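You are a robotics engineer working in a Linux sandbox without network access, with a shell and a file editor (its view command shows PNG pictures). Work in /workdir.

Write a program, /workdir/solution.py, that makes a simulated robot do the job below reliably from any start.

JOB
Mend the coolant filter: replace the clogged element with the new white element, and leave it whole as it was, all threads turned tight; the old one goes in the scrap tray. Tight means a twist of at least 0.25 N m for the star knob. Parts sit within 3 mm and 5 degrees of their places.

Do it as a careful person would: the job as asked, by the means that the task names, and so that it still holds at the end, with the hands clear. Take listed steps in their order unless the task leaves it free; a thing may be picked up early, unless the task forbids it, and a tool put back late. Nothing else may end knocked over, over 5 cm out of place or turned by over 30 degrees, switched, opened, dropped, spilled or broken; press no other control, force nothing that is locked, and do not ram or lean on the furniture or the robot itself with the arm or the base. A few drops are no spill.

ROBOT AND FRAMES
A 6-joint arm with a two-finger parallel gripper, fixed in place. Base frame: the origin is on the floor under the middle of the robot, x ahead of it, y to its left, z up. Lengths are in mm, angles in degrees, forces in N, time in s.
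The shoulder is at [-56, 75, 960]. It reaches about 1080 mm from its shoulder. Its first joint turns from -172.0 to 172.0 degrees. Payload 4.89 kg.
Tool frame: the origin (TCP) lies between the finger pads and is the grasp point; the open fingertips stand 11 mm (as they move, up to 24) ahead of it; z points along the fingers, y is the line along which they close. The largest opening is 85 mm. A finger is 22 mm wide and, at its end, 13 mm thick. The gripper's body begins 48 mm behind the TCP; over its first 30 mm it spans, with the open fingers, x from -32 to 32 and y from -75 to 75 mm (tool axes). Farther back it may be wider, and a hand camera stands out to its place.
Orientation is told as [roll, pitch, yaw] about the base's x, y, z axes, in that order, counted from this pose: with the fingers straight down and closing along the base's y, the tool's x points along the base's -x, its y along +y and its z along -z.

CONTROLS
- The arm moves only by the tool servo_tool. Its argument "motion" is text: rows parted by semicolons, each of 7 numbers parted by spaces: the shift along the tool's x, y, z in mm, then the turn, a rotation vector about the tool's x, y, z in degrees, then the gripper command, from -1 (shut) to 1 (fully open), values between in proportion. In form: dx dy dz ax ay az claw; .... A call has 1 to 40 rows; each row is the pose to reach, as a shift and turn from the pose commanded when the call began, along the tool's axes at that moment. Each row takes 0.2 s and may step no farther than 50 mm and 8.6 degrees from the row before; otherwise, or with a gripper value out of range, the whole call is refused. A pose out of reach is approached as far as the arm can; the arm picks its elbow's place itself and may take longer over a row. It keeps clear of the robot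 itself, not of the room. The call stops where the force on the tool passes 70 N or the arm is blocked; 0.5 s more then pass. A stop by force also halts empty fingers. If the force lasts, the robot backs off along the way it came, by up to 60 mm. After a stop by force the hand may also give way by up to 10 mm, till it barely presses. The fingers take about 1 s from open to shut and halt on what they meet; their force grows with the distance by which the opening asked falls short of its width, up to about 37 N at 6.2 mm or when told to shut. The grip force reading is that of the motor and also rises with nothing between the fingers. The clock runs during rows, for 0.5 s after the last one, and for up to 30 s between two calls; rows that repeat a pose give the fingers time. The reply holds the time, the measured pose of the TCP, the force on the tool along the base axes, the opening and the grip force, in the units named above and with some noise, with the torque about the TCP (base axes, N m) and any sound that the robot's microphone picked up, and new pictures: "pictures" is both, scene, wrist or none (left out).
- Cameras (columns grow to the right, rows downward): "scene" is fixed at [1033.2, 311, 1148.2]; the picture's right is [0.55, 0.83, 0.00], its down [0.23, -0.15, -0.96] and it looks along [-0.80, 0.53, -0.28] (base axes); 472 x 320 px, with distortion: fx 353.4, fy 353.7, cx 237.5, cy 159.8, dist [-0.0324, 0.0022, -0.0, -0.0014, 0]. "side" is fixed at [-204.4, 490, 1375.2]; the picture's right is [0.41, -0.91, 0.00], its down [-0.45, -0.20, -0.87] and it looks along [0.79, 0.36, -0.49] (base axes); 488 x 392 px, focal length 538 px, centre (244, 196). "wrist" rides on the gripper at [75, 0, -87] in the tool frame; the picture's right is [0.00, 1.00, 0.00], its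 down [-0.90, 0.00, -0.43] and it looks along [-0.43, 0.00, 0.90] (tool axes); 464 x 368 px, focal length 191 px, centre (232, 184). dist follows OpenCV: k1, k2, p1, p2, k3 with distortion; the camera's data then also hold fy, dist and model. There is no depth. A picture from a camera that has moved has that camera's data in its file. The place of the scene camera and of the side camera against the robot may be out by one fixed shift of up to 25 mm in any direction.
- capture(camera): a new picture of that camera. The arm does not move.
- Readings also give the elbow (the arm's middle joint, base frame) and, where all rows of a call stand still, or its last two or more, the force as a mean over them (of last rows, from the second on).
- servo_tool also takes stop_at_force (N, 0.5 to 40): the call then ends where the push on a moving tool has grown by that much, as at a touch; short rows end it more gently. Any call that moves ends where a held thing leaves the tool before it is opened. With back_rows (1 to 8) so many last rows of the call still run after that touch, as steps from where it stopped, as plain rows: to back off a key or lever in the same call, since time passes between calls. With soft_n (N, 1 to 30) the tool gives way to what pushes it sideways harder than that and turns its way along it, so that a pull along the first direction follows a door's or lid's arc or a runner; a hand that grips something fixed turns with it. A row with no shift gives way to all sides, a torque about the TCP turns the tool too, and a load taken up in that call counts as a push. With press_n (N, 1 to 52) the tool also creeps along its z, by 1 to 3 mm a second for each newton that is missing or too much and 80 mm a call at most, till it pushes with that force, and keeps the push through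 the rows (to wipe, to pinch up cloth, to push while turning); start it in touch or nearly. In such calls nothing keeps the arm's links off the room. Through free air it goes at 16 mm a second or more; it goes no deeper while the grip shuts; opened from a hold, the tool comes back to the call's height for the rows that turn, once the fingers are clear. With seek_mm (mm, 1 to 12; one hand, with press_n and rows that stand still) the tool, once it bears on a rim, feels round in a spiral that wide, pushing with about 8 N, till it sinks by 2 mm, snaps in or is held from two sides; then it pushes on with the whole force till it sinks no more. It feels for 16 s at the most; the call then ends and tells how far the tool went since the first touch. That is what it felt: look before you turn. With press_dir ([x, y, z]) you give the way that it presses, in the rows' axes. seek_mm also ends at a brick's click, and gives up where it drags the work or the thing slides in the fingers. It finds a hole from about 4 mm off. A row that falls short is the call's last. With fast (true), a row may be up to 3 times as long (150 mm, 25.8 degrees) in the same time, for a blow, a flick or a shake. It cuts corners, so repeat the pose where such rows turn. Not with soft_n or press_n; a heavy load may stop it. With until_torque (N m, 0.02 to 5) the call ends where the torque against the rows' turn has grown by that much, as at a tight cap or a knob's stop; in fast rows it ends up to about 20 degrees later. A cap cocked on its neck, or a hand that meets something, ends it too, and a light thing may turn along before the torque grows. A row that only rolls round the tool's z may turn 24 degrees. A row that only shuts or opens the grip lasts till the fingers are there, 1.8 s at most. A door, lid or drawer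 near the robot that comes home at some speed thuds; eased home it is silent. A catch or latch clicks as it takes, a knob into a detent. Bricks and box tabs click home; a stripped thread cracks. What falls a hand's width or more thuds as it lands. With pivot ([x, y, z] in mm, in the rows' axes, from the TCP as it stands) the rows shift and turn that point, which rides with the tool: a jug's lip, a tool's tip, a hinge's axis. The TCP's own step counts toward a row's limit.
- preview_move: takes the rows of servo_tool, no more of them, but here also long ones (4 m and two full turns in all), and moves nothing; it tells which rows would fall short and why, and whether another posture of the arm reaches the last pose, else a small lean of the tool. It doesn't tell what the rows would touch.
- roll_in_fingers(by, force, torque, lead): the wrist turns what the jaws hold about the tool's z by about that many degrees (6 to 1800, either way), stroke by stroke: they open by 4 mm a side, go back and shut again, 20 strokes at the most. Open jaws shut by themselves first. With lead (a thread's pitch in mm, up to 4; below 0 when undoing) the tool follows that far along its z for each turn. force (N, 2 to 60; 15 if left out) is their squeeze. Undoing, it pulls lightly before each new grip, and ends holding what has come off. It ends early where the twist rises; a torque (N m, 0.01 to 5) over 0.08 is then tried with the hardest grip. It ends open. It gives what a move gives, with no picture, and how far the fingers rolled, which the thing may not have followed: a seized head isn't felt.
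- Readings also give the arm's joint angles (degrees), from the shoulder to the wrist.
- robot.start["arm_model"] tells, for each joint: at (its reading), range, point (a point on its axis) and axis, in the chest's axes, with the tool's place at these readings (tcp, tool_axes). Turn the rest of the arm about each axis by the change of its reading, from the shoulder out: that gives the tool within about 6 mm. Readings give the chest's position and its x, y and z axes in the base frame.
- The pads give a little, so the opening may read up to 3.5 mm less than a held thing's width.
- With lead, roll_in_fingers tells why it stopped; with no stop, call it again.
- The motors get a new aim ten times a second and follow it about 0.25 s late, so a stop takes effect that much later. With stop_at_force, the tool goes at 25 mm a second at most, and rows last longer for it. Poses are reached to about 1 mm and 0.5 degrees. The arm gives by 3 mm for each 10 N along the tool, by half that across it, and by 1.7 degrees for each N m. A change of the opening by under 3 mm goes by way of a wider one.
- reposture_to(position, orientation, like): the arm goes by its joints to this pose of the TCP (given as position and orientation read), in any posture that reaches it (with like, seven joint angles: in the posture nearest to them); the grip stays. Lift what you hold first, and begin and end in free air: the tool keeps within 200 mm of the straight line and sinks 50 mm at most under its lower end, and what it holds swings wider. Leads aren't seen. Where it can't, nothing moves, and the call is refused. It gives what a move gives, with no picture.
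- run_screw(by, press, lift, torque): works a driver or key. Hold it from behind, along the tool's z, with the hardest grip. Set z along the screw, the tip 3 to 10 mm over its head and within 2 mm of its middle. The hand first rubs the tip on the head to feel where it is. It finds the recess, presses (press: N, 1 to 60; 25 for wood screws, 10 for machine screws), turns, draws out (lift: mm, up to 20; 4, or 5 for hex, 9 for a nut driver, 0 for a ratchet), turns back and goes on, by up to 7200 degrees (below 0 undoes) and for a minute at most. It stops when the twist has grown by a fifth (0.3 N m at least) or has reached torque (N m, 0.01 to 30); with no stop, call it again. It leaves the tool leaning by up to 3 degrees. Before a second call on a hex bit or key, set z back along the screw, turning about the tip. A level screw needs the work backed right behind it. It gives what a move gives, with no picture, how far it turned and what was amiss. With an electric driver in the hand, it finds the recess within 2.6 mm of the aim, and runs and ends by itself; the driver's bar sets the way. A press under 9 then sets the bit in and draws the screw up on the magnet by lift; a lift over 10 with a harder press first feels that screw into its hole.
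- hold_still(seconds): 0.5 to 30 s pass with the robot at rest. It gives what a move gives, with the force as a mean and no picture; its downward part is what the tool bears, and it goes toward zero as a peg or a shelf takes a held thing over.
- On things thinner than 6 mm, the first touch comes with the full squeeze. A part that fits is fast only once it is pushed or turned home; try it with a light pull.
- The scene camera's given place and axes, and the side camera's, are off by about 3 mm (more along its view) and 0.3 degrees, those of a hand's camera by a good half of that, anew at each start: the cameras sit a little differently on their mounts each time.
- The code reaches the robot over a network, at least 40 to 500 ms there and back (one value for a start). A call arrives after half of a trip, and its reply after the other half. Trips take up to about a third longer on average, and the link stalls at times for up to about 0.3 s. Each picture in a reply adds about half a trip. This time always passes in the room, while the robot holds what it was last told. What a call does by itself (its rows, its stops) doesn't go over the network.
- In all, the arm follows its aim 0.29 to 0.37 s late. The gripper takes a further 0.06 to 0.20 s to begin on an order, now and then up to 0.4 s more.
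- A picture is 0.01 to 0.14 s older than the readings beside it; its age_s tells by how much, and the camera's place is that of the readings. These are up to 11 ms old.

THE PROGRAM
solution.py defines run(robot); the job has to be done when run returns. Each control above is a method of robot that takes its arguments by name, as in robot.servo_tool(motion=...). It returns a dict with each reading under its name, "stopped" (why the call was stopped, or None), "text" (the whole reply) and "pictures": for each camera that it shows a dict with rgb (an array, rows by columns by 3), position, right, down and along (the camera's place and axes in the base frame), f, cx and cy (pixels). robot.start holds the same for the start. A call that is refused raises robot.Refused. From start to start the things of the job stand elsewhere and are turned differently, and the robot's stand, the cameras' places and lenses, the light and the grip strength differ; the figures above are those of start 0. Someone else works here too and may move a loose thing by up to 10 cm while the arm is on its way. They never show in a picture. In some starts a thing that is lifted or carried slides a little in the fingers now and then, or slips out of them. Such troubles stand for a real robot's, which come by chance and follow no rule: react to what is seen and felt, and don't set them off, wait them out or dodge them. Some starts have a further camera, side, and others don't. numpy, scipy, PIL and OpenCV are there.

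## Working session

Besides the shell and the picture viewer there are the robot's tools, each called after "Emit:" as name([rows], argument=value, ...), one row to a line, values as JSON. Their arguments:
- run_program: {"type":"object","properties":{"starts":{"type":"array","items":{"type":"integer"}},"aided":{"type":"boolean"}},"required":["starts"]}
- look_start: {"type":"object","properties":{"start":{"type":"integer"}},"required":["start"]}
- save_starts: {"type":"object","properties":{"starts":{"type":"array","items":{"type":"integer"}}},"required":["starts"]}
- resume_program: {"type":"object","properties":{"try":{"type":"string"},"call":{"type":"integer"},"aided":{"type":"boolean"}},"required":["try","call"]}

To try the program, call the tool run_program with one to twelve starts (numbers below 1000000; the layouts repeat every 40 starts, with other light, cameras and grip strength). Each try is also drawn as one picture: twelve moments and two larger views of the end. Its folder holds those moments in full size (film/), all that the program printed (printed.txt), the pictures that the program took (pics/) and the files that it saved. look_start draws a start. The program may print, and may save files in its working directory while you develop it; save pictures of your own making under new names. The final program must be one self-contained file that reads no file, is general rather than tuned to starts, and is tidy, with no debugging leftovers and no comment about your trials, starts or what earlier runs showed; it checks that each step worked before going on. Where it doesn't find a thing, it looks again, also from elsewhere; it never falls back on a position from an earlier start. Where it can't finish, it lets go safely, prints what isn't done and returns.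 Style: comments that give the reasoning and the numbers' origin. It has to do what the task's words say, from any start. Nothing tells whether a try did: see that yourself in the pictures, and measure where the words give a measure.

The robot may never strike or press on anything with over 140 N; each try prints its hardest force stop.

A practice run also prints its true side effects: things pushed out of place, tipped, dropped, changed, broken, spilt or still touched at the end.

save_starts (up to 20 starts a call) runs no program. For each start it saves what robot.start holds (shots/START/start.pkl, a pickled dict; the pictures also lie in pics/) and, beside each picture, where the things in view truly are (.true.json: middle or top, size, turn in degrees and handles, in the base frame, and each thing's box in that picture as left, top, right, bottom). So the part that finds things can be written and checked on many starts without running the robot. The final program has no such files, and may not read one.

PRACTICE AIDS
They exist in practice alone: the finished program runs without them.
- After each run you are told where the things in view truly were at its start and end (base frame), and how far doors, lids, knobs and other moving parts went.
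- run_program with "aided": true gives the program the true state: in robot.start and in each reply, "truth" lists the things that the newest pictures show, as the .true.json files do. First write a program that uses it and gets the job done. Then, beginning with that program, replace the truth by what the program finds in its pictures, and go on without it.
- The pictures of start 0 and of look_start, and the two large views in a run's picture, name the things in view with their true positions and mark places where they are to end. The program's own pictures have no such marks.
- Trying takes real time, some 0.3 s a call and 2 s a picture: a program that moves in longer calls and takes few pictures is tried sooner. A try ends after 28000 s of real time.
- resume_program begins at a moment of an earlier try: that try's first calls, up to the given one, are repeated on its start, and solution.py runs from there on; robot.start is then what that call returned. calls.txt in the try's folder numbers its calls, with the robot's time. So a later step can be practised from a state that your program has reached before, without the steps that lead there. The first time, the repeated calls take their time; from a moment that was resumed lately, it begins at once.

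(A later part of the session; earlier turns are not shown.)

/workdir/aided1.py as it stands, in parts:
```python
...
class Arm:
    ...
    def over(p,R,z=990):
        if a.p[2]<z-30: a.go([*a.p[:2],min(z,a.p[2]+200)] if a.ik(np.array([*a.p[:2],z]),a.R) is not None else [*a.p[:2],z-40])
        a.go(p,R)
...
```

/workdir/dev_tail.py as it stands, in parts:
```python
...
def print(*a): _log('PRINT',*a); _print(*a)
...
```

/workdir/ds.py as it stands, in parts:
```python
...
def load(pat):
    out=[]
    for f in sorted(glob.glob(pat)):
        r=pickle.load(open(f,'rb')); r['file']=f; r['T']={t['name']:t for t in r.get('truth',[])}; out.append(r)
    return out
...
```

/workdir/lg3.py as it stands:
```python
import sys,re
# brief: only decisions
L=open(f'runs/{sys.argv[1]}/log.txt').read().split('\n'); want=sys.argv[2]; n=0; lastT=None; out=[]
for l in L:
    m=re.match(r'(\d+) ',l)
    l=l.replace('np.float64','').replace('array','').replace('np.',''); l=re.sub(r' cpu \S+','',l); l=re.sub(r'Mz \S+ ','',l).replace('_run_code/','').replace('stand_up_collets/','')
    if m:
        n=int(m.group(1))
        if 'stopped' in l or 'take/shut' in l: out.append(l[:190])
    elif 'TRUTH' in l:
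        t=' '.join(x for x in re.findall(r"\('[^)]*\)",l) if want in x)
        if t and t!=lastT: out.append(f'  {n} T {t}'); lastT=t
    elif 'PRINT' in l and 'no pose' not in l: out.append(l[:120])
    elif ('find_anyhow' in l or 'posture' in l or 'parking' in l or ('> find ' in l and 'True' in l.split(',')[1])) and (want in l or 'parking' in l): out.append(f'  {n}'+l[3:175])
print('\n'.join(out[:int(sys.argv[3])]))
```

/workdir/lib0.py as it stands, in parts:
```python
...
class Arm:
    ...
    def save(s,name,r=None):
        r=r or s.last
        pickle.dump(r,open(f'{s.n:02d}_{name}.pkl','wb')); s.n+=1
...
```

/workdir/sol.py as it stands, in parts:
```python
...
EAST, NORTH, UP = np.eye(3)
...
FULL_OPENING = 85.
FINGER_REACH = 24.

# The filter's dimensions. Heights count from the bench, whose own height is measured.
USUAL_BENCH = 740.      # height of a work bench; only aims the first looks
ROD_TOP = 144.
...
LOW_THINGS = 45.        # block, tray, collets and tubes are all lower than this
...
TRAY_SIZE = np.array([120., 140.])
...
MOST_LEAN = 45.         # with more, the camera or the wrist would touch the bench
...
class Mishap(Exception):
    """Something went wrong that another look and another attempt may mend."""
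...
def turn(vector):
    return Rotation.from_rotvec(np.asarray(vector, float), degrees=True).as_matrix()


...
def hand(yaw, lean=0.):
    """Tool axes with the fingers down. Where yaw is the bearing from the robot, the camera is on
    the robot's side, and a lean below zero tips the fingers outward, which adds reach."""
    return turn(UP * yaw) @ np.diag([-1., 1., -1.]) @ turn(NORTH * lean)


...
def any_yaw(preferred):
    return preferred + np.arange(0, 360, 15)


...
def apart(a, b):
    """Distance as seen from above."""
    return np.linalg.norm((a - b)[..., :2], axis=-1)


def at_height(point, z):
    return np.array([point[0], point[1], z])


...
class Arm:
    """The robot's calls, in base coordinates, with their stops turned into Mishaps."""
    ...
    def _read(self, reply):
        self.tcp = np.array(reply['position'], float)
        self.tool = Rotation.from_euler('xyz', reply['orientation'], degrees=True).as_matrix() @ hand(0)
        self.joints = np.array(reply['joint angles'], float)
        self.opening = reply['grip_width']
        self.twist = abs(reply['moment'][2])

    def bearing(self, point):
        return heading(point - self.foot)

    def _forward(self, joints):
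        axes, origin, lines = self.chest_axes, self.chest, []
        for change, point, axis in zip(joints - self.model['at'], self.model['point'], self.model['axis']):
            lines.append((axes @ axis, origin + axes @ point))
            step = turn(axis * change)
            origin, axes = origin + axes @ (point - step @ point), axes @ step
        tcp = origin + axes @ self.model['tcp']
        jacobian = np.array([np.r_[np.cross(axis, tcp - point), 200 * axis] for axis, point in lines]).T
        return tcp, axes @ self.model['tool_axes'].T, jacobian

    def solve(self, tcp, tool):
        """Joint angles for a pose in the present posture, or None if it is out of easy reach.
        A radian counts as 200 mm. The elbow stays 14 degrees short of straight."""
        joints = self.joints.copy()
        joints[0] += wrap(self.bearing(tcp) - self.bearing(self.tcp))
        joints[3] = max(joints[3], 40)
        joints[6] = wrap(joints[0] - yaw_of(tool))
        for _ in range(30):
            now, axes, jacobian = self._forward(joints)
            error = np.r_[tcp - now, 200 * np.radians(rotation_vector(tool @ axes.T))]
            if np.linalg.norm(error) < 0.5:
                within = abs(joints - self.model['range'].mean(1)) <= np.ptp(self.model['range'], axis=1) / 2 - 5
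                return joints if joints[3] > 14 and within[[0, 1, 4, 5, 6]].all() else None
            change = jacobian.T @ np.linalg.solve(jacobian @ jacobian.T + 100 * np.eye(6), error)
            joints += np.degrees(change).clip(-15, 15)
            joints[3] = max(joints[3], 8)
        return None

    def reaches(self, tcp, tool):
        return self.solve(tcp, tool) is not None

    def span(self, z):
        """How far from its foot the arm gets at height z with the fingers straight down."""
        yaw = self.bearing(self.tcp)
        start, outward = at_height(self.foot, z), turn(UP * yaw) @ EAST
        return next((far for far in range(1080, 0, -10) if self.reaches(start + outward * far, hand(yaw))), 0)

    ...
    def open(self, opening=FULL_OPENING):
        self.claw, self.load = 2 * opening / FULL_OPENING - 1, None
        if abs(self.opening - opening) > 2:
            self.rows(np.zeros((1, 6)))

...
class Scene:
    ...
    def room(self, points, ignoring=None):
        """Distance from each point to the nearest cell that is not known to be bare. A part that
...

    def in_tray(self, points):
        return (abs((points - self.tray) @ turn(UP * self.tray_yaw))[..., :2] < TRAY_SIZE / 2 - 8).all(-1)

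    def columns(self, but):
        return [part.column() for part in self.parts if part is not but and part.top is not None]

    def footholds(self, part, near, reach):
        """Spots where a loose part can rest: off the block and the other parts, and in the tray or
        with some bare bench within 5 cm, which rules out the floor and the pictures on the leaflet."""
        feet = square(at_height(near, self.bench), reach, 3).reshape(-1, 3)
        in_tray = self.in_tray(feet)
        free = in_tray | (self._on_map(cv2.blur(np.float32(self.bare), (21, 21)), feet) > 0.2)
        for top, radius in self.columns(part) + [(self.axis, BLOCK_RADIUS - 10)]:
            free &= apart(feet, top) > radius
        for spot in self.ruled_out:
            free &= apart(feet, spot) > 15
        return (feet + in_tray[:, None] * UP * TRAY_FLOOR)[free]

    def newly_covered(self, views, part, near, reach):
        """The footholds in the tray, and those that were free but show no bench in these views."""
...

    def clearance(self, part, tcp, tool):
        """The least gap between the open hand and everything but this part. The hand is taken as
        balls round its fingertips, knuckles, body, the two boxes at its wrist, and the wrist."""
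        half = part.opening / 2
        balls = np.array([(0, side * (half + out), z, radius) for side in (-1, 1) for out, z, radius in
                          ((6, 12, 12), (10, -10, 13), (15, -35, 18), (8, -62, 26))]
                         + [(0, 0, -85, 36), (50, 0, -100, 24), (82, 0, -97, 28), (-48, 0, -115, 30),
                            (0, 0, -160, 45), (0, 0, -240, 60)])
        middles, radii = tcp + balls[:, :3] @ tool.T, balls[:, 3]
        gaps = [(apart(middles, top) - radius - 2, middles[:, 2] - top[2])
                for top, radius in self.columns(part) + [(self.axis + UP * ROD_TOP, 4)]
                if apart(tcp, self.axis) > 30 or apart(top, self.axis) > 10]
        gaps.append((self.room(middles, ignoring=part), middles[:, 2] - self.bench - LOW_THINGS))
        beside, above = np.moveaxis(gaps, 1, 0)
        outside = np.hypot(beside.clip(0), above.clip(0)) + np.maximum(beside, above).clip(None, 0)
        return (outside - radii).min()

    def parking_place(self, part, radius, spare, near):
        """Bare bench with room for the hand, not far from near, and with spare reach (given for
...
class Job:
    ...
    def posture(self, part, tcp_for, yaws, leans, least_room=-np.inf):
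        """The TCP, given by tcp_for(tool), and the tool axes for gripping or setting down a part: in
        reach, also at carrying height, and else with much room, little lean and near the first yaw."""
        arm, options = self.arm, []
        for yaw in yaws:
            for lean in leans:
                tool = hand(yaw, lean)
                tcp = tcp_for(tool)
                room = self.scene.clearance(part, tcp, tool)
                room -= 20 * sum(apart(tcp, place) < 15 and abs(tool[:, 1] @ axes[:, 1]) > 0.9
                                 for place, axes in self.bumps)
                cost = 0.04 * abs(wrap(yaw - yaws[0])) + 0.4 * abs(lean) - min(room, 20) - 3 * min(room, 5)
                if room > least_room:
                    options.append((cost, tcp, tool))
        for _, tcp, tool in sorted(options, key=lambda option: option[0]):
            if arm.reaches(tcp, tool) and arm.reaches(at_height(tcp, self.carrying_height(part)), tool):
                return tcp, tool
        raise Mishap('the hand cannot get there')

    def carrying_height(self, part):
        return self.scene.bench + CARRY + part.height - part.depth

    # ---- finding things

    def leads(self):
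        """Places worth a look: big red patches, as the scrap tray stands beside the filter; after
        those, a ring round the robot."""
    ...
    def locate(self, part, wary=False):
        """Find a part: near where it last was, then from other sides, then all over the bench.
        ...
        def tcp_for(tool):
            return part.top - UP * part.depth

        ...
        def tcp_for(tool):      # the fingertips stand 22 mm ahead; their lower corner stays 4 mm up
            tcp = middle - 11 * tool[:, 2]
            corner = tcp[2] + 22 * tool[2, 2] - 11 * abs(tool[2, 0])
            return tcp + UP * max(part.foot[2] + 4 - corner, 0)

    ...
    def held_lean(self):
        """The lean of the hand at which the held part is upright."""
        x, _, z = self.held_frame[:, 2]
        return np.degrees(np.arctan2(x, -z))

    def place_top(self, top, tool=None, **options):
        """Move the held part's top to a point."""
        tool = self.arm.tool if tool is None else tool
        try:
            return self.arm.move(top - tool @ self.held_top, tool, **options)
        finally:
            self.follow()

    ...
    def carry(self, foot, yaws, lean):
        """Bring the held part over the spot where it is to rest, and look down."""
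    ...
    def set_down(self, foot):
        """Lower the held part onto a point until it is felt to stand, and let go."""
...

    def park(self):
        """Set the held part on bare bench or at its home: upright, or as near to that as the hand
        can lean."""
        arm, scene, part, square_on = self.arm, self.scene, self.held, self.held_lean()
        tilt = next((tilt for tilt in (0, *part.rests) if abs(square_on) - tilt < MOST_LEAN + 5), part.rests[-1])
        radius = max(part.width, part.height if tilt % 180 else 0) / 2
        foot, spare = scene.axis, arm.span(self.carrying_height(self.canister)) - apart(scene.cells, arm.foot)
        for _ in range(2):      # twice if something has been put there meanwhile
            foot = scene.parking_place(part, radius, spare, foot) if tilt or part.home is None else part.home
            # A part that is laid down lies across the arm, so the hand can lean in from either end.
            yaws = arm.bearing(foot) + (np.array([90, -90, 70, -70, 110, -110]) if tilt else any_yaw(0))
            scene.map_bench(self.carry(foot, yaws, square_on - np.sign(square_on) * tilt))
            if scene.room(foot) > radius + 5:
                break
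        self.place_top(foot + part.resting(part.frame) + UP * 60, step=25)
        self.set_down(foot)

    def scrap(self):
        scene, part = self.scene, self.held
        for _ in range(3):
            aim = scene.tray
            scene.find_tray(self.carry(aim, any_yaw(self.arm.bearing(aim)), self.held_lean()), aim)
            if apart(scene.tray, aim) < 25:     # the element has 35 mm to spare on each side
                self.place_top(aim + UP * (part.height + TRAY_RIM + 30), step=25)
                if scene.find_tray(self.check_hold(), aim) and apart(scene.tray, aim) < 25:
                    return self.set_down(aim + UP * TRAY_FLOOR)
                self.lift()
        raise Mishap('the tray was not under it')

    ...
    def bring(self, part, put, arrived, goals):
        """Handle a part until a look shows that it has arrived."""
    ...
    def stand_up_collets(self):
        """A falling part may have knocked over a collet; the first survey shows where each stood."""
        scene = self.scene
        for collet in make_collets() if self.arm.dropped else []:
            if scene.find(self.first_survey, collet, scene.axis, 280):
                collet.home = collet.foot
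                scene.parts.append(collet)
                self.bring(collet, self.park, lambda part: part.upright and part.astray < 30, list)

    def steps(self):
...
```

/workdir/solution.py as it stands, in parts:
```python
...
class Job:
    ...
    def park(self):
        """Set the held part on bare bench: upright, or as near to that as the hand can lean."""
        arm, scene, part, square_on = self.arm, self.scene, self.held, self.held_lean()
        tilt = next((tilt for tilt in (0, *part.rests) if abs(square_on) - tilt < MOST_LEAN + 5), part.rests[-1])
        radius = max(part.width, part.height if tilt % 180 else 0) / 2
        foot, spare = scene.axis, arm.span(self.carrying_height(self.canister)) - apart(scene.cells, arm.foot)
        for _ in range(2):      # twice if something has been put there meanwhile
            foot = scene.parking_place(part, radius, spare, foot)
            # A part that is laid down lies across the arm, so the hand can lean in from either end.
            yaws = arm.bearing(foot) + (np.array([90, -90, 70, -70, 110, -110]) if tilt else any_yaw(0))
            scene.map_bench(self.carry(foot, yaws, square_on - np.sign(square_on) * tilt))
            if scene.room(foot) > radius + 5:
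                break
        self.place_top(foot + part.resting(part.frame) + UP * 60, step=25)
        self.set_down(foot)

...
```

```bash
cd /workdir; grep -l "slipped" runs/0[0-3]*/printed.txt | while read f; do echo "$(dirname $f | cut -d/ -f2): $(grep slipped $f | cut -d: -f1 | tr '\n' ';')"; done | head -70; cat exp_slip.py; cat t32.py
```

```text
016_start11: The white element;
016_start4: The canister;
017_start56: The white element;The white element;
017_start57: The white element;
018_start8: Stopped, as it slipped out of the fingers. Not done;
019_start31: The canister;
019_start33: The canister;
020_start65: The star knob;
020_start67: The canister;The clogged element;The clogged element;
020_start68: The star knob;
020_start69: The canister;
020_start70: The canister;
020_start72: The star knob;
020_start75: The canister;
020_start76: The white element;
021_start37: The clogged element;The clogged element;
021_start45: The canister;
022_start37: The clogged element;
022_start63: The canister;The canister;
023_start77: The canister;
023_start78: The canister;The canister;
023_start79: The canister;
023_start80: The star knob;
023_start81: The canister;The canister;The white element;
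023_start82: The canister;
023_start83: The canister;
023_start85: The star knob;
024_start78: The canister;The clogged element;
025_start81: The white element;
025_start82: The canister;
025_start86: The canister;
025_start87: The clogged element;
025_start88: The star knob;
025_start89: The canister;
025_start90: The canister;
026_start81: The white element;
026_start86: The canister;
026_start88: The star knob;
026_start89: The canister;
026_start90: The canister;
026_start91: The clogged element;
026_start92: The star knob;
026_start93: The white element;
027_start81: The white element;The canister;
027_start86: The canister;
027_start91: The clogged element;
027_start93: The white element;
027_start94: The star knob;
027_start95: The canister;The canister;The canister;
027_start97: The clogged element;
027_start98: The star knob;
029_start1000: The clogged element;
029_start5166: The canister;
029_start7248: The canister;
030_start20: The canister;
030_start22: The canister;
030_start32: The canister;
030_start8: The canister;The canister;The canister;
031_start20: The canister;
031_start4: The canister;
032_start20008: The canister;
032_start26254: The canister;The canister;
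036_start22: The red collet;
036_start5: The yellow collet;Setting the yellow collet aside;The yellow collet;The yellow collet;


# ======== experiment: let one part fall while it is carried
_carry=Job.carry
def _sab(self,foot,yaws,lean):
    if not hasattr(self,'rng'):
        self.rng=np.random.default_rng(int(self.robot.start['pictures']['wrist']['rgb'].astype(int).sum())%100000)
        self.nc=0; self.when=int(self.rng.choice(WHEN))
    self.nc+=1
    if self.nc==self.when:
        arm=self.arm; part=self.held; rng=self.rng
        spot=self.scene.parking_place(part,40,860-apart(self.scene.cells,arm.foot),self.scene.axis)
        self.place_top(at_height(spot,part.top[2]))
        for _ in range(30):
            tool=hand(arm.bearing(spot)+rng.uniform(-100,100),-rng.uniform(42,55))
            z=self.scene.bench+(rng.uniform(70,170) if part is self.knob else part.height+rng.uniform(15,40))
            if arm.reaches(at_height(spot,z),tool) and arm.reaches(at_height(spot,arm.tcp[2]),tool): break
        else: tool=arm.tool
        arm.move(at_height(spot,arm.tcp[2]),tool); arm.move(at_height(spot,z),tool); self.follow()
        arm.open(85); print('SABOTAGE',part.name,spot.round())
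        part.frame=turn(UP*part.spin); part.top=spot+UP*(part.height+170)
        self.robot.hold_still(seconds=1)
        raise Mishap('it slipped out of the fingers')
    return _carry(self,foot,yaws,lean)
Job.carry=_sab
WHEN=[2,3,4,4,5,6]
from ov import *
import glob,re,time
np.set_printoptions(suppress=True,precision=2,linewidth=200)
def cases():
    for run in sorted(glob.glob('runs/035_*')):
        L=open(run+'/log.txt').read(); n0=int(re.findall(r'(?m)^(\d+) survey/look_at/look',L)[0])
        ld=lambda n:view_of(glob.glob(f'{run}/{int(n):03d}_*.pkl')[0])
        for i,nm in enumerate(('red','yel')):
            v0,d=ld(n0); j=d['job']; sc=Scene(); sc.settle(j['axis']); sc.tint=j['tint']; sc.tray=j['tray']; sc.parts[1].top=sc.axis+UP*134; sc.map_bench(v0); sc.find_tray(v0,sc.tray)
            c=make_collets()[i]; sc.find(v0,c,sc.axis,280); c.home=c.foot
            S=[ld(n) for n in re.findall(rf'SURVEY {nm} (\d+)',L)]; E=[ld(n) for n in re.findall(rf'EXAMINE {nm} (\d+)',L)]
            t=[t for t in S[0][1]['truth'] if t['name'][:3]==nm and 'collet' in t['name']][0]
            yield run[9:]+nm,sc,c,[v for v,_ in S],[v for v,_ in E],t
if __name__=='__main__':
  ims=[]
  for name,sc,c,S,E,t in cases():
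    tc=np.array(t['centre']); up=[]
    for v in S:
        f=sc._fits([v],c,sc.footholds(c,c.home,130)); up.append(round(float(max([x[0] for x in f],default=0)),2))
    c.upset=True
    ok1=sc.find_anyhow(S[::-1],c,sc.newly_covered(S[::-1],c,c.home,280)) if len(S)>1 else None; r1=(bool(ok1),round(c.tilt),round(heading(c.frame[:,2])),round(float(apart(c.foot,tc)),1),round(float(joint_match(S,c.shape,c.top[None],c.frame)[0]),2))
    ok2=sc.find_anyhow(E,c,sc.footholds(c,tc+[4,-3,0],24)) if len(E)>1 else None; r2=(bool(ok2),round(c.tilt),round(heading(c.frame[:,2])),round(float(apart(c.foot,tc)),1),round(float(joint_match(E,c.shape,c.top[None],c.frame)[0]),2))
    print(name,t['tilt'],len(S),len(E),'upright fits',up,'survey',r1,'examine',r2)
    row=[]
    for v in (E+[None]*3)[:3]:
        if v is None: row.append(np.zeros((230,230,3),np.uint8)); continue
        im,_=draw(v,c.shape,c.top,c.frame,scale=5,col=(0,255,0)); p=(v.project(tc[None])[0]+.5)*5
        row.append(cv2.getRectSubPix(im,(230,230),(float(p[0]),float(p[1]))))
    ims.append(np.hstack(row))
  cv2.imwrite('v/m.png',np.vstack([np.hstack(ims[i:i+2]) for i in range(0,12,2)])[...,::-1])
```

```bash
cd /workdir; cat ov.py; ls runs/036_start2 | head -30; sed -n 1,200p runs/036_start2/log.txt | cut -c1-230 | sed -n 45,75p
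```

```text
import pickle, sys, numpy as np, cv2
import sol
from sol import *
class A: pass
def view_of(f):
    d=pickle.load(open(f,'rb')); a=A(); s=d['state']
    a.tcp=np.array(s['position'],float); a.tool=Rotation.from_euler('xyz',s['orientation'],degrees=True).as_matrix()@hand(0); a.opening=s['grip_width']; a.mount=d['job']['mount']
    return View(d['pictures']['wrist'],a), d
def draw(v,shape,top,frame,scale=4,crop=None,col=(255,0,0)):
    im=cv2.resize(np.uint8(v.rgb),None,fx=scale,fy=scale,interpolation=cv2.INTER_CUBIC)
    pts,tg,sh=shape.outline(((v.eye-top)@frame)[None])
    px=v.project(top+pts[0][sh[0]]@frame.T)
    for p in px: cv2.circle(im,tuple(int(round(x)) for x in (p+.5)*scale-.5),2,col,-1)
    c=((v.project(top[None])[0]+.5)*scale).astype(int)
    return im,c
if __name__=='__main__':
    ims=[]
    for f in ['runs/014_start0/144_seated.pkl','runs/014_start0/138__run_code.pkl']:
        v,d=view_of(f); p=make_parts()[3]
        top=d['job']['axis']+UP*118; print(top, v.tcp, [ (t['name'],t['centre']) for t in d['truth'] if 'white' in t['name']])
        im,c=draw(v,p.shape,top,np.eye(3))
        ims.append(cv2.getRectSubPix(im,(600,700),(float(c[0]),float(c[1]+100))))
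    cv2.imwrite('v/m.png',np.hstack(ims)[...,::-1])
002_look_at.pkl
004_look_at.pkl
006_look_at.pkl
008_look_at.pkl
010_look_at.pkl
012_look_at.pkl
014_look_at.pkl
016_look_at.pkl
018_look_at.pkl
032_look_at.pkl
034_look_at.pkl
036_look_at.pkl
038_look_at.pkl
041_look_at.pkl
048_check_hold.pkl
051_check_hold.pkl
054_check_hold.pkl
059_look_at.pkl
061_look_at.pkl
064_look_at.pkl
066_look_at.pkl
068_look_at.pkl
071_look_at.pkl
078_check_hold.pkl
080_check_hold.pkl
083_check_hold.pkl
088_look_at.pkl
090_look_at.pkl
092_look_at.pkl
095_look_at.pkl
29 knock/rise/move 61.8 [508.0, 844.7, 944.0] [-0.1, -20.0, 61.9] F [0.5, 0.0, -0.6] Mz 0.03 w 0.0 
30 _run_code/knock/open 64.0 [507.8, 844.8, 944.2] [-0.1, -20.0, 61.5] F [0.05, 0.17, -0.05] Mz -0.03 w 85.2 
PRINT KNOCKED [('yel', [531.0, 716.0, 751.0], 83), ('red', [287.0, 772.0, 751.0], 83)]
   > find ('red collet', np.True_, 280, array([275. , 783.4, 779.5]), 'tilt', 0, '', 'spin', 0, False, 0.42) cpu 0.1
31 survey/look_at/move 70.3 [265.4, 743.7, 1076.3] [0.0, -0.4, 74.9] F [-0.2, 0.5, 0.1] Mz -0.02 w 85.2 
32 survey/look_at/look 71.3 [265.8, 743.6, 1076.8] [0.1, -0.2, 74.9] F [0.09, 0.33, -0.07] Mz 0.01 w 85.2 
   TRUTH [('white el', [258.0, 619.0, 776.0], 0), ('filter c', [430.0, 645.0, 827.0], 0), ('star kno', [430.0, 645.0, 887.0], 0), ('red-ring', [287.0, 772.0, 751.0], 83), ('yellow-r', [531.0, 716.0, 751.0], 83)]
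   > find_tray (np.True_, array([618.3, 650.6, 739.5]), 0) cpu 0.1
   > find ('white element', np.True_, 9, array([258. , 617.9, 811.5]), 'tilt', 0, '', 'spin', 0, False, 0.59) cpu 0.0
   > find ('red collet', np.False_, 130, array([275. , 783.4, 779.5]), 'tilt', 0, '', 'spin', 0, False, None) cpu 0.0
   > find ('red collet', np.False_, 280, array([275. , 783.4, 779.5]), 'tilt', 0, '', 'spin', 0, False, None) cpu 0.1
33 survey/look_at/move 74.7 [313.3, 775.5, 1077.1] [-0.1, 0.0, 164.5] F [-0.2, -0.4, -0.3] Mz 0.01 w 85.2 
34 survey/look_at/look 75.6 [313.0, 775.5, 1077.0] [-0.1, 0.0, 164.3] F [0.16, 0.2, -0.11] Mz 0.01 w 85.2 
   TRUTH [('white el', [258.0, 619.0, 776.0], 0), ('filter c', [430.0, 645.0, 827.0], 0), ('star kno', [430.0, 645.0, 887.0], 0), ('red-ring', [287.0, 772.0, 751.0], 83), ('yellow-r', [531.0, 716.0, 751.0], 83)]
   > find_tray (False, array([618.3, 650.6, 739.5]), 0) cpu 0.1
   > find ('white element', np.True_, 9, array([257.6, 618.6, 811.5]), 'tilt', 0, '', 'spin', 0, False, 0.59) cpu 0.0
   > find ('red collet', np.True_, 130, array([300. , 762.1, 779.6]), 'tilt', 1, '', 'spin', 0, False, 0.28) cpu 0.0
35 examine/look_at/move 79.3 [287.8, 722.0, 947.5] [0.1, -9.8, 72.8] F [-0.7, -0.8, -0.8] Mz -0.01 w 85.2 
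36 examine/look_at/look 80.3 [287.8, 722.0, 947.5] [0.0, -9.8, 72.9] F [-0.1, -0.21, 0.13] Mz -0.01 w 85.2 
   TRUTH [('white el', [258.0, 619.0, 776.0], 0), ('filter c', [430.0, 645.0, 827.0], 0), ('star kno', [430.0, 645.0, 887.0], 0), ('red-ring', [287.0, 772.0, 751.0], 83), ('yellow-r', [531.0, 716.0, 751.0], 83), ('scrap tr', [602.
37 examine/look_at/move 84.2 [340.0, 769.1, 947.8] [-0.1, -9.8, -167.6] F [0.7, 0.5, -0.8] Mz -0.01 w 85.2 
38 examine/look_at/look 85.2 [340.0, 769.1, 947.9] [-0.1, -9.8, -167.5] F [0.3, -0.03, -0.22] Mz 0.02 w 85.2 
   TRUTH [('white el', [258.0, 619.0, 776.0], 0), ('filter c', [430.0, 645.0, 827.0], 0), ('star kno', [430.0, 645.0, 887.0], 0), ('red-ring', [287.0, 772.0, 751.0], 83), ('yellow-r', [531.0, 716.0, 751.0], 83), ('scrap tr', [602.
39 examine/look_at/move 90.1 [292.6, 786.4, 948.0] [-0.1, -10.0, 27.0] F [-0.4, -0.2, -0.6] Mz 0.0 w 85.2 
40 examine/look_at/move 92.7 [271.0, 795.1, 946.7] [0.1, -10.2, -47.5] F [-0.1, -0.6, 0.1] Mz 0.02 w 85.2 
41 examine/look_at/look 93.7 [271.1, 795.1, 946.8] [0.1, -10.2, -47.4] F [-0.15, 0.49, -0.11] Mz 0.02 w 85.2 
   TRUTH [('white el', [258.0, 619.0, 776.0], 0), ('filter c', [430.0, 645.0, 827.0], 0), ('star kno', [430.0, 645.0, 887.0], 0), ('red-ring', [287.0, 772.0, 751.0], 83), ('yellow-r', [531.0, 716.0, 751.0], 83), ('scrap tr', [602.
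   > find_anyhow ('red collet', np.True_, 289, array([300.4, 757.1, 753.4]), 'foot', array([286.7, 771.4, 739.5]), 'tilt', 83, -46, 'spin', 37, [0.31, 0.27, 0.27]) cpu 2.5
   > posture ('red collet', -119, 0, 'room', np.float64(70.1)) cpu 0.0
42 stand_up_collets/grip_fallen/open 98.0 [271.1, 795.1, 946.8] [0.1, -10.2, -47.4] F [-0.07, 0.06, 0.0] Mz 0.0 w 46.1 
43 grip_fallen/travel/move 99.2 [296.0, 760.6, 945.7] [-0.1, 0.2, -46.5] F [0.4, -0.3, -0.1] Mz -0.02 w 46.1 
```

```bash
cd /workdir; for s in 5; do echo == $s; python3 lg3.py 036_start$s yel 48; done; grep -m1 -A1 "measure_filter" runs/036_start5/log.txt | cut -c1-200
```

```text
== 5
  2 T ('yellow-r', [926.0, 269.0, 760.0], 0)
  24> find ('yellow collet', True_, 280, ([924.9, 269.8, 779.5]), 'tilt', 0, '', 'spin', 0, False, 0.4)
PRINT KNOCKED [('yel', [954.0, 249.0, 751.0], 83), ('red', [700.0, 386.0, 751.0], 83)]
  32 T ('yellow-r', [954.0, 249.0, 751.0], 83)
44 grip_fallen/take/shut 100.9 [686.9, 380.3, 765.4] [0.3, -0.2, 29.5] F [-0.2, -0.16, 0.21] w 23.2 
  46> parking_place (([624.3, 277.9, 739.5]), float32(66.98449))
50 set_down/place_top/move 114.2 [626.9, 264.4, 765.0] [-0.3, -0.1, 96.2] F [0.6, -0.1, 0.0] w 23.2 ['stopped in row 2: the force on the tool changed by as much a']
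67 grip_fallen/take/shut 150.1 [627.2, 265.3, 764.2] [-0.1, 0.2, -85.3] F [0.03, -0.11, 0.09] w 23.2 
  69> parking_place (([794.3, 297.9, 739.5]), float32(76.999985))
74 set_down/place_top/move 167.2 [790.3, 310.4, 764.3] [0.0, 0.2, 112.1] F [0.0, 0.4, -0.6] w 23.2 ['stopped in row 2: the force on the tool changed by as much a']
97 grip_fallen/take/shut 223.3 [787.6, 319.5, 766.7] [0.0, 41.4, 110.0] F [-0.21, 0.0, 0.14] w 23.3 
103 set_down/place_top/move 238.5 [703.3, 390.4, 785.1] [0.1, -41.4, 31.4] F [0.0, 0.0, -0.1] w 23.3 ['stopped in row 2: the force on the tool changed by as much a']
  116> find ('yellow collet', True_, 280, ([924.9, 269.8, 779.5]), 'tilt', 0, '', 'spin', 0, False, 0.4)
  122> find_anyhow ('yellow collet', True_, 2910, ([965.6, 236.3, 753.8]), 'foot', ([950.9, 249.6, 739.5]), 'tilt', 83, -42, 'spin', 44, [0.26, 0.05, 0.27])
  129> find_anyhow ('yellow collet', True_, 289, ([969.8, 237.6, 753.2]), 'foot', ([954.9, 250.8, 739.5]), 'tilt', 84, -42, 'spin', 48, [0.3, 0.34, 0.33])
  129> posture ('yellow collet', -57, -24, 'room', (26.8))
133 grip_fallen/take/shut 308.6 [961.9, 244.8, 768.3] [0.4, -23.9, -41.8] F [0.23, 0.11, 0.81] w 23.2 
  135 T ('yellow-r', [956.0, 253.0, 951.0], 83)
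  135> parking_place (([794.3, 297.9, 739.5]), float32(76.999985))
  135> posture ('yellow collet', 89, -25, 'room', (24.1))
  137 T ('yellow-r', [796.0, 297.0, 951.0], 82)
139 set_down/place_top/move 324.3 [790.6, 306.7, 768.1] [0.3, -24.8, 112.0] F [0.5, 0.3, -1.1] w 23.2 ['stopped in row 2: the force on the tool changed by as much a']
  140 T ('yellow-r', [794.0, 299.0, 751.0], 83)
  150> find ('yellow collet', True_, 130, ([786.3, 317.3, 779.5]), 'tilt', 0, '', 'spin', -158, False, 0.35)
  157> find_anyhow ('yellow collet', True_, 289, ([785.6, 317.9, 753.7]), 'foot', ([792.7, 299.3, 739.5]), 'tilt', 83, 111, 'spin', -158, [0.28, 0.23, 0.32])
  157> posture ('yellow collet', 87, 42, 'room', (14.7))
162 grip_fallen/take/shut 381.1 [785.2, 318.1, 767.7] [0.3, 41.3, 110.9] F [0.15, -0.2, 0.22] w 23.4 
163 lift/rise/move 383.1 [785.4, 317.6, 871.3] [0.2, 41.3, 110.9] F [0.3, -1.1, 0.1] w 0.0 ['stopped in row 7: the held thing left the tool; the commande']
PRINT The yellow collet: it slipped out of the fingers; looking again.
  167 T ('yellow-r', [808.0, 303.0, 751.0], 83)
  172> find ('yellow collet', True_, 130, ([801.3, 321.9, 779.5]), 'tilt', 0, '', 'spin', -158, False, 0.32)
  179> find_anyhow ('yellow collet', True_, 289, ([803.4, 323.9, 753.7]), 'foot', ([807.6, 304.5, 739.5]), 'tilt', 83, 102, 'spin', -167, [0.3, 0.18, 0.34])
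  179> posture ('yellow collet', 79, 41, 'room', (25.2))
185 grip_fallen/take/shut 438.7 [804.2, 325.5, 767.7] [0.0, 41.5, 102.3] F [0.08, -0.26, 0.11] w 24.1 
  187 T ('yellow-r', [808.0, 304.0, 950.0], 83)
  187> posture ('yellow collet', -15, -41, 'room', (20.8))
  190 T ('yellow-r', [925.0, 270.0, 932.0], 0)
192 set_down/place_top/move 454.6 [910.6, 271.2, 846.6] [0.7, -42.9, 2.0] F [0.2, -0.9, -0.8] w 24.1 ['the forearm leant on something, up to 79 N', 'hardest press of base, trunk or arm so fa
PRINT The yellow collet: the hand ran into something; looking again.
193 lift/rise/move 457.0 [909.9, 271.7, 956.4] [0.7, -43.0, 2.0] F [0.4, -0.3, -0.3] w 0.0 ['heard: thud', 'hardest press of base, trunk or arm so far: 77 N', 'stops so far: 1', 'stopped in 
PRINT Setting the yellow collet aside: it slipped out of the fingers.
  196 T ('yellow-r', [939.0, 275.0, 751.0], 83)
  200> find_anyhow ('yellow collet', True_, 2930, ([956. , 276.5, 753.8]), 'foot', ([936.2, 275. , 739.5]), 'tilt', 83, 4, 'spin', 94, [0.32, 0.16, 0.31])
  207> find_anyhow ('yellow collet', True_, 289, ([957.9, 276. , 753.7]), 'foot', ([938.1, 275.3, 739.5]), 'tilt', 83, 2, 'spin', 93, [0.32, 0.28, 0.32])
  207> posture ('yellow collet', -15, -16, 'room', (33.7))
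212 grip_fallen/take/shut 500.2 [948.5, 275.9, 766.5] [0.1, -15.9, 2.3] F [-0.06, 0.27, 0.04] w 23.2 ['hardest press of base, trunk or arm so far: 77 N', 'stops so far: 1']
  214 T ('yellow-r', [939.0, 275.0, 950.0], 83)
  214> parking_place (([794.3, 297.9, 739.5]), float32(76.999985))
3 measure_filter/look_at/move 9.4 [745.1, 192.9, 1006.2] [-0.1, -0.2, 15.9] F [-0.2, 0.2, 0.5] Mz 0.02 w 85.4 
4 measure_filter/look_at/look 10.4 [745.1, 192.8, 1006.1] [-0.2, -0.2, 15.9] F [0.09, -0.25, -0.02] Mz 0.01 w 85.4 
```

```bash
cd /workdir; python3 - <<'E'
import glob,json,collections,numpy as np
rows=[]
for d in sorted(glob.glob('shots/*'),key=lambda s:int(s.split('/')[1])):
    T={}
    for f in glob.glob(d+'/pics/*.true.json'):
        j=json.load(open(f)); L=j if isinstance(j,list) else j.get('things',j)
        for t in L: T[t['name']]=t.get('centre')
    f=T.get('filter canister'); r=T.get('red-ringed collet'); y=T.get('yellow-ringed collet'); w=T.get('white element'); tr=T.get('scrap tray')
    dist=lambda a,b: None if a is None or b is None else round(float(np.hypot(a[0]-b[0],a[1]-b[1])))
    print(d[6:],f and f[:2],'red',r and r[:2],dist(f,r),'yel',y and y[:2],dist(f,y),'white',dist(f,w),'tray',dist(f,tr))
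E
```

```text
0 [380.0, 745.0] red None None yel None None white 141 tray None
1 [380.0, 695.0] red None None yel None None white 157 tray None
2 [430.0, 645.0] red None None yel None None white 174 tray None
3 [695.0, -380.0] red None None yel None None white 153 tray None
4 [330.0, 695.0] red None None yel None None white 162 tray None
5 [725.0, 188.0] red None None yel None None white 89 tray None
6 [380.0, 645.0] red None None yel None None white 120 tray None
7 [223.0, -760.0] red None None yel None None white 148 tray None
8 [530.0, 645.0] red None None yel None None white 185 tray None
9 [430.0, 645.0] red None None yel None None white 170 tray None
10 [380.0, 695.0] red None None yel None None white 139 tray None
11 [380.0, 645.0] red None None yel None None white 170 tray None
12 [430.0, 645.0] red None None yel None None white 154 tray None
13 [380.0, 695.0] red None None yel None None white 86 tray None
14 [380.0, 645.0] red None None yel None None white 118 tray None
15 [430.0, 645.0] red None None yel None None white 196 tray None
16 [866.0, 187.0] red None None yel None None white 118 tray None
17 [380.0, 645.0] red None None yel None None white 157 tray None
18 [530.0, 695.0] red None None yel None None white 110 tray None
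19 [430.0, 745.0] red None None yel None None white 166 tray None
20 [480.0, 695.0] red None None yel None None white 169 tray None
21 [530.0, 595.0] red None None yel None None white 131 tray None
22 [380.0, 745.0] red None None yel None None white 189 tray None
23 [645.0, -530.0] red None None yel None None white 95 tray None
24 [430.0, 645.0] red None None yel None None white 97 tray None
25 [530.0, 645.0] red None None yel None None white 120 tray None
26 [380.0, 695.0] red None None yel None None white 90 tray None
27 [430.0, 745.0] red None None yel None None white 107 tray None
28 [380.0, 595.0] red [225.0, 735.0] 209 yel None None white 141 tray None
29 [645.0, -480.0] red None None yel None None white 98 tray None
30 [760.0, 223.0] red None None yel None None white 216 tray None
31 [430.0, 645.0] red None None yel None None white 124 tray None
32 [380.0, 645.0] red None None yel None None white 167 tray None
33 [530.0, 645.0] red None None yel None None white 209 tray None
34 [831.0, 294.0] red None None yel None None white 104 tray None
35 [795.0, 188.0] red None None yel None None white 171 tray None
36 [380.0, 645.0] red None None yel None None white 185 tray None
37 [430.0, 745.0] red None None yel None None white 123 tray None
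38 [330.0, 595.0] red [175.0, 735.0] 209 yel [415.0, 795.0] 217 white 231 tray 170
39 [645.0, -530.0] red None None yel None None white 91 tray None
```

```bash
cd /workdir; grep -E "^(18[5-9]|19[0-3]) " runs/036_start5/log.txt | cut -c1-420; python3 - <<'E'
import pickle,glob,numpy as np
d=pickle.load(open(glob.glob('runs/036_start5/190_*.pkl')[0],'rb')); s=d['state']; print({k:s[k] for k in ('position','orientation','joint angles','elbow')}, d['job']['axis'])
st=pickle.load(open('runs/036_start5/start.pkl','rb')); print(st['arm_model']); print(st['chest position'])
E
ls runs/036_start5/film | head -20; sed -n 188,194p runs/036_start5/calls.txt | cut -c1-200
```

```text
185 grip_fallen/take/shut 438.7 [804.2, 325.5, 767.7] [0.0, 41.5, 102.3] F [0.08, -0.26, 0.11] Mz 0.0 w 24.1 
186 lift/rise/move 441.4 [803.1, 325.9, 966.6] [0.0, 41.5, 102.3] F [-0.9, -0.1, 0.0] Mz -0.01 w 24.1 
187 lift/check_hold/look 442.4 [803.1, 325.9, 966.5] [0.0, 41.5, 102.3] F [-0.3, 0.15, -1.33] Mz -0.01 w 24.1 
188 carry/place_top/move 447.6 [866.5, 266.2, 957.9] [0.3, -30.8, 15.1] F [-0.7, 0.4, -1.2] Mz 0.0 w 24.1 
189 carry/place_top/move 449.0 [911.0, 269.0, 956.8] [0.4, -41.6, 2.2] F [0.2, 0.1, -0.7] Mz 0.0 w 24.1 
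190 carry/check_hold/look 450.0 [910.9, 268.9, 956.3] [0.4, -41.5, 2.2] F [-0.02, -0.24, -1.1] Mz 0.0 w 24.1 
191 park/place_top/move 451.9 [913.2, 269.9, 843.3] [0.4, -41.6, 2.2] F [-0.6, -0.8, -1.3] Mz 0.02 w 24.1 
192 set_down/place_top/move 454.6 [910.6, 271.2, 846.6] [0.7, -42.9, 2.0] F [0.2, -0.9, -0.8] Mz 0.0 w 24.1 ['the forearm leant on something, up to 79 N', 'hardest press of base, trunk or arm so far: 77 N', 'stops so far: 1', 'stopped in row 1: the arm was blocked (forearm on something ']
193 lift/rise/move 457.0 [909.9, 271.7, 956.4] [0.7, -43.0, 2.0] F [0.4, -0.3, -0.3] Mz 0.02 w 0.0 ['heard: thud', 'hardest press of base, trunk or arm so far: 77 N', 'stops so far: 1', 'stopped in row 6: the held thing left the tool; the commande']
{'position': [910.9, 268.9, 956.3], 'orientation': [0.4, -41.5, 2.2], 'joint angles': [10.3, 45.9, 0.0, 72.2, 159.4, 94.9, 6.0], 'elbow': [359.2, 59.9, 1258.1]} [724.33119496 187.93704056 739.48837006]
{'at': [46.33, 11.23, 0.0, 86.29, 97.52, 90.01, 46.3], 'range': [[-170.0, 170.0], [-95.0, 112.0], [0.0, 0.0], [2.0, 164.0], [-66.0, 273.0], [-170.0, 170.0], [-175.0, 175.0]], 'point': [[60.0, 0.0, 0.0], [-39.8, 95.3, 0.0], [-39.8, 95.3, 0.0], [112.1, 64.7, 416.9], [380.4, 345.8, 365.6], [288.6, 433.5, 365.6], [357.7, 505.8, 265.6]], 'axis': [[0.0, 0.0, 1.0], [-0.7233, 0.6906, 0.0], [0.0, 0.0, 0.0], [-0.7233, 0.6906, 0.0], [0.7233, -0.6906, 0.0], [-0.6906, -0.7233, -0.0001], [0.0002, -0.0001, -1.0]], 'slides': [False, False, False, False, False, False, False], 'tcp': [357.7, 505.8, 123.6], 'tool_axes': [[-1.0, -0.0004, -0.0002], [-0.0004, 1.0, -0.0001], [0.0002, -0.0001, -1.0]]}
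[-0.1, -0.1, 959.8]
00_0s.png
01_45s.png
02_68s.png
03_108s.png
04_159s.png
05_226s.png
06_287s.png
07_402s.png
08_554s.png
09_726s.png
10_807s.png
11_931s.png
188 441.4 s servo_tool
189 442.4 s servo_tool
190 447.6 s servo_tool
191 449.0 s servo_tool
192 450.0 s servo_tool
193 451.9 s servo_tool
194 454.6 s servo_tool
```

```bash
cd /workdir; cat > t33.py <<'E'
from ov import *
import glob
np.set_printoptions(suppress=True,precision=1,linewidth=200)
class R: start=pickle.load(open('runs/036_start5/start.pkl','rb'))
arm=Arm(R)
d=pickle.load(open(glob.glob('runs/036_start5/190_*.pkl')[0],'rb')); arm._read(d['state']); axis=d['job']['axis']
def places(joints):
    axes, origin, out = arm.chest_axes, arm.chest, []
    for change, point, ax in zip(joints - arm.model['at'], arm.model['point'], arm.model['axis']):
        out.append(origin + axes @ point); step = turn(ax * change)
        origin, axes = origin + axes @ (point - step @ point), axes @ step
    return np.array(out)
for z in (846,838,830):
    j=arm.solve(np.array([913,270,z]),arm.tool); P=places(j); print(z,j); print(P[3:])
    top=axis+UP*160
    for nm,p in (('w1',P[4]),('w2',P[5]),('fore.8',P[3]*.2+P[4]*.8)):
        print(nm,'beside',round(apart(p,top)-20,1),'above',round(p[2]-top[2],1),'gap',round(np.hypot(max(apart(p,top)-20,0),p[2]-top[2]),1))
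E
python3 t33.py; python3 - <<'E'
from PIL import Image
import glob
fs=['/workdir/runs/036_start5/film/07_402s.png','/workdir/runs/036_start5/film/08_554s.png']
ims=[Image.open(f) for f in fs]; print(ims[0].size)
w=sum(i.width for i in ims); m=Image.new('RGB',(w,ims[0].height)); x=0
for i in ims: m.paste(i,(x,0)); x+=i.width
m.save('/workdir/v/m.png')
E
```

```text
846 [ 10.3  54.7   0.   73.9 169.8  95.    6.1]
[[ 399.9   68.9 1205.5]
 [ 701.4  123.8  961.3]
 [ 678.7  248.7  961.3]
 [ 818.9  265.3  952.3]]
w1 beside 48.1 above 61.8 gap 78.3
w2 beside 55.9 above 61.8 gap 83.4
fore.8 beside 92.1 above 110.6 gap 144.0
838 [ 10.3  55.4   0.   73.9 170.5  95.    6.1]
[[ 402.8   69.4 1201.3]
 [ 701.4  123.8  953.2]
 [ 678.7  248.7  953.3]
 [ 818.9  265.3  944.3]]
w1 beside 48.2 above 53.8 gap 72.2
w2 beside 56.0 above 53.8 gap 77.6
fore.8 beside 91.6 above 103.4 gap 138.1
830 [ 10.3  56.1   0.   73.9 171.2  95.    6.1]
[[ 405.7   69.9 1196.9]
 [ 701.3  123.7  945.2]
 [ 678.7  248.7  945.3]
 [ 818.8  265.3  936.3]]
w1 beside 48.2 above 45.8 gap 66.4
w2 beside 56.0 above 45.8 gap 72.3
fore.8 beside 91.2 above 96.1 gap 132.5
(640, 400)
```

View /workdir/v/m.png

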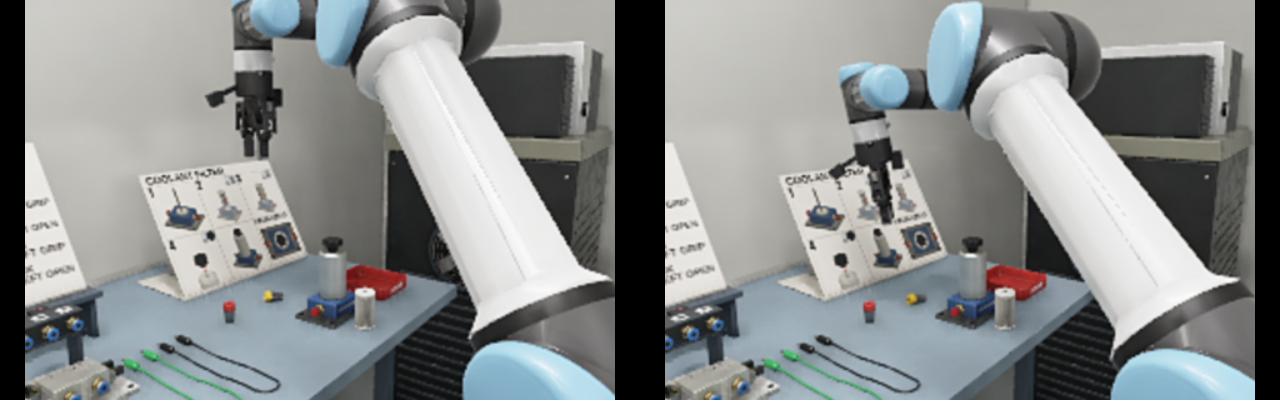

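```bash
cd /workdir; cp sol.py sol_v6c.py; python3 - <<'E'
s=open('sol.py').read()
def rep(a,b,n=1):
    global s
    assert s.count(a)==n,(a,s.count(a)); s=s.replace(a,b)

# --- arm: places of the joints
rep('''        tcp = origin + axes @ self.model['tcp']
        jacobian = np.array([np.r_[np.cross(axis, tcp - point), 200 * axis] for axis, point in lines]).T
        return tcp, axes @ self.model['tool_axes'].T, jacobian
''','''        return origin + axes @ self.model['tcp'], axes @ self.model['tool_axes'].T, lines
''')
rep('''    def _forward(self, joints):
''','''    def _forward(self, joints):
        """The TCP, the tool's axes, and each joint's axis with a point on it."""
''')
rep('''            now, axes, jacobian = self._forward(joints)
''','''            now, axes, lines = self._forward(joints)
''')
rep('''            change = jacobian.T @ np.linalg.solve(''','''            jacobian = np.array([np.r_[np.cross(axis, now - point), 200 * axis] for axis, point in lines]).T
            change = jacobian.T @ np.linalg.solve(''')
rep('''    def span(self, z):
''','''    def wrist(self, tcp, tool):
        """Points from the forearm's end to the second wrist joint, for a pose in reach."""
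        lines = self._forward(self.solve(tcp, tool))[2]
        return np.linspace(lines[4][1], lines[5][1], 4)

    def span(self, z):
''')

# --- scene: gap / clearance
rep('''    def clearance(self, part, tcp, tool):
        """The least gap between the open hand and everything but this part. The hand is taken as
        balls round its fingertips, knuckles, body, the two boxes at its wrist, and the wrist."""
''','''    def gap(self, part, tcp, middles, radii):
        """The least gap between some balls and everything but this part and what the TCP is over."""
        gaps = [(apart(middles, top) - radius - 2, middles[:, 2] - top[2])
                for top, radius in self.columns(part) + [(self.axis + UP * ROD_TOP, 4)]
                if apart(tcp, self.axis) > 30 or apart(top, self.axis) > 10]
        gaps.append((self.room(middles, ignoring=part), middles[:, 2] - self.bench - LOW_THINGS))
        beside, above = np.moveaxis(gaps, 1, 0)
        outside = np.hypot(beside.clip(0), above.clip(0)) + np.maximum(beside, above).clip(None, 0)
        return (outside - radii).min()

    def clearance(self, part, tcp, tool):
        """The room that the open hand has. It is taken as balls round its fingertips, knuckles,
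        body, the two boxes at its wrist, and the last joint."""
''')
rep('''        middles, radii = tcp + balls[:, :3] @ tool.T, balls[:, 3]
        gaps = [(apart(middles, top) - radius - 2, middles[:, 2] - top[2])
                for top, radius in self.columns(part) + [(self.axis + UP * ROD_TOP, 4)]
                if apart(tcp, self.axis) > 30 or apart(top, self.axis) > 10]
        gaps.append((self.room(middles, ignoring=part), middles[:, 2] - self.bench - LOW_THINGS))
        beside, above = np.moveaxis(gaps, 1, 0)
        outside = np.hypot(beside.clip(0), above.clip(0)) + np.maximum(beside, above).clip(None, 0)
        return (outside - radii).min()
''','''        return self.gap(part, tcp, tcp + balls[:, :3] @ tool.T, balls[:, 3])
''')
rep('''        for _, tcp, tool in sorted(options, key=lambda option: option[0]):
            if arm.reaches(tcp, tool) and arm.reaches(at_height(tcp, self.carrying_height(part)), tool):
                return tcp, tool
        raise Mishap('the hand cannot get there')
''','''        for _, tcp, tool in sorted(options, key=lambda option: option[0]):
            if self.attainable(part, tcp, tool):
                return tcp, tool
        raise Mishap('the hand cannot get there')

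    def attainable(self, part, tcp, tool):
        """Whether a pose is in reach, also at carrying height, with room for the arm's wrist, which
        hangs low behind a hand that leans far."""
        arm = self.arm
        return (arm.reaches(tcp, tool) and arm.reaches(at_height(tcp, self.carrying_height(part)), tool)
                and self.scene.gap(part, tcp, arm.wrist(tcp, tool), WRIST_RADIUS) > 5)
''')
rep('''        """The TCP, given by tcp_for(tool), and the tool axes for gripping or setting down a part: in
        reach, also at carrying height, and else with much room, little lean and near the first yaw."""
        arm, options = self.arm, []
''','''        """The TCP, given by tcp_for(tool), and the tool axes for gripping or setting down a part:
        attainable, and else with much room, little lean and near the first yaw."""
        options = []
''')
rep('''FINGER_REACH = 24.
''','''FINGER_REACH = 24.
WRIST_RADIUS = 62.      # of the housing at the forearm's end, as it shows in the pictures
''')

# --- tray is no place for a collet
rep('''    def in_tray(self, points):
        return (abs((points - self.tray) @ turn(UP * self.tray_yaw))[..., :2] < TRAY_SIZE / 2 - 8).all(-1)
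''','''    def in_tray(self, points, margin=8):
        return (abs((points - self.tray) @ turn(UP * self.tray_yaw))[..., :2] < TRAY_SIZE / 2 - margin).all(-1)
''')
rep('''        for spot in self.ruled_out:
            free &= apart(feet, spot) > 15
''','''        for spot in self.ruled_out:
            free &= apart(feet, spot) > 15
        if part.home is not None:   # a collet cannot roll into the tray, whose red would mislead
            free &= ~self.in_tray(feet, margin=-8)
''')

# --- park
rep('''        """Set the held part on bare bench or at its home: upright, or as near to that as the hand
        can lean."""
''','''        """Set the held part on bare bench: upright, or as near to that as the hand can lean."""
''')
rep('''            foot = scene.parking_place(part, radius, spare, foot) if tilt or part.home is None else part.home
            # A part that is laid down lies across the arm, so the hand can lean in from either end.
            yaws = arm.bearing(foot) + (np.array([90, -90, 70, -70, 110, -110]) if tilt else any_yaw(0))
''','''            foot = scene.parking_place(part, radius, spare, foot)
            yaws = self.ways_to_lie(foot) + 180 * (square_on > 0) if tilt else any_yaw(arm.bearing(foot))
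''')
rep('''    def park(self):
''','''    def ways_to_lie(self, foot):
        """Headings for the top of the held part when it is laid down: about across the arm, and if
        possible so that the hand can then lean in from that side."""
        part, ways = self.held, self.arm.bearing(foot) + np.array([90, -90, 70, -70, 110, -110, 130, -130])
        poses = [(foot + UP * part.width / 2 - 20 * tool[:, 2], tool) for tool in (hand(way, MOST_LEAN) for way in ways)]
        roomy = [self.scene.clearance(part, *pose) > 5 and self.attainable(part, *pose) for pose in poses]
        return ways[roomy] if any(roomy) else ways

    def park(self):
''')
rep('''    def scrap(self):
''','''    def put_back(self):
        part = self.held
        self.carry(part.home, any_yaw(self.arm.bearing(part.home)), self.held_lean())
        self.place_top(part.home + UP * (part.height + 60), step=25)
        self.set_down(part.home)

    def scrap(self):
''')
rep('''                self.bring(collet, self.park, lambda part: part.upright and part.astray < 30, list)
''','''                self.bring(collet, self.put_back, lambda part: part.upright and part.astray < 30,
                           lambda: [collet.home])
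''')
open('sol.py','w').write(s)
E
grep -n "arm\b" sol.py | sed -n 1,0p; python3 -c "import sol"; sed -n '/def posture/,/def carrying_height/p' sol.py; sed -n '/def stand_up_collets/,/def steps/p' sol.py
```

```text
23:WRIST_RADIUS = 62.      # of the housing at the forearm's end, as it shows in the pictures
    def posture(self, part, tcp_for, yaws, leans, least_room=-np.inf):
        """The TCP, given by tcp_for(tool), and the tool axes for gripping or setting down a part:
        attainable, and else with much room, little lean and near the first yaw."""
        options = []
        for yaw in yaws:
            for lean in leans:
                tool = hand(yaw, lean)
                tcp = tcp_for(tool)
                room = self.scene.clearance(part, tcp, tool)
                room -= 20 * sum(apart(tcp, place) < 15 and abs(tool[:, 1] @ axes[:, 1]) > 0.9
                                 for place, axes in self.bumps)
                cost = 0.04 * abs(wrap(yaw - yaws[0])) + 0.4 * abs(lean) - min(room, 20) - 3 * min(room, 5)
                if room > least_room:
                    options.append((cost, tcp, tool))
        for _, tcp, tool in sorted(options, key=lambda option: option[0]):
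            if self.attainable(part, tcp, tool):
                return tcp, tool
        raise Mishap('the hand cannot get there')

    def attainable(self, part, tcp, tool):
        """Whether a pose is in reach, also at carrying height, with room for the arm's wrist, which
        hangs low behind a hand that leans far."""
        arm = self.arm
        return (arm.reaches(tcp, tool) and arm.reaches(at_height(tcp, self.carrying_height(part)), tool)
                and self.scene.gap(part, tcp, arm.wrist(tcp, tool), WRIST_RADIUS) > 5)

    def carrying_height(self, part):
    def stand_up_collets(self):
        """A falling part may have knocked over a collet; the first survey shows where each stood."""
        scene = self.scene
        for collet in make_collets() if self.arm.dropped else []:
            if scene.find(self.first_survey, collet, scene.axis, 280):
                collet.home = collet.foot
                scene.parts.append(collet)
                self.bring(collet, self.put_back, lambda part: part.upright and part.astray < 30,
                           lambda: [collet.home])

    def steps(self):
```

```bash
cd /workdir; python3 - <<'E'
s=open('sol.py').read()
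a='''                self.bring(collet, self.put_back, lambda part: part.upright and part.astray < 30,
                           lambda: [collet.home])
'''
b='''                self.locate(collet)
                if not collet.upright:
                    self.bring(collet, self.put_back, lambda part: part.upright and part.astray < 30,
                               lambda: [collet.home])
'''
assert a in s; open('sol.py','w').write(s.replace(a,b))
E
cat sol.py dev_tail.py exp_collet.py > solution.py; python3 -c "import solution"
```

```text
(no output)
```

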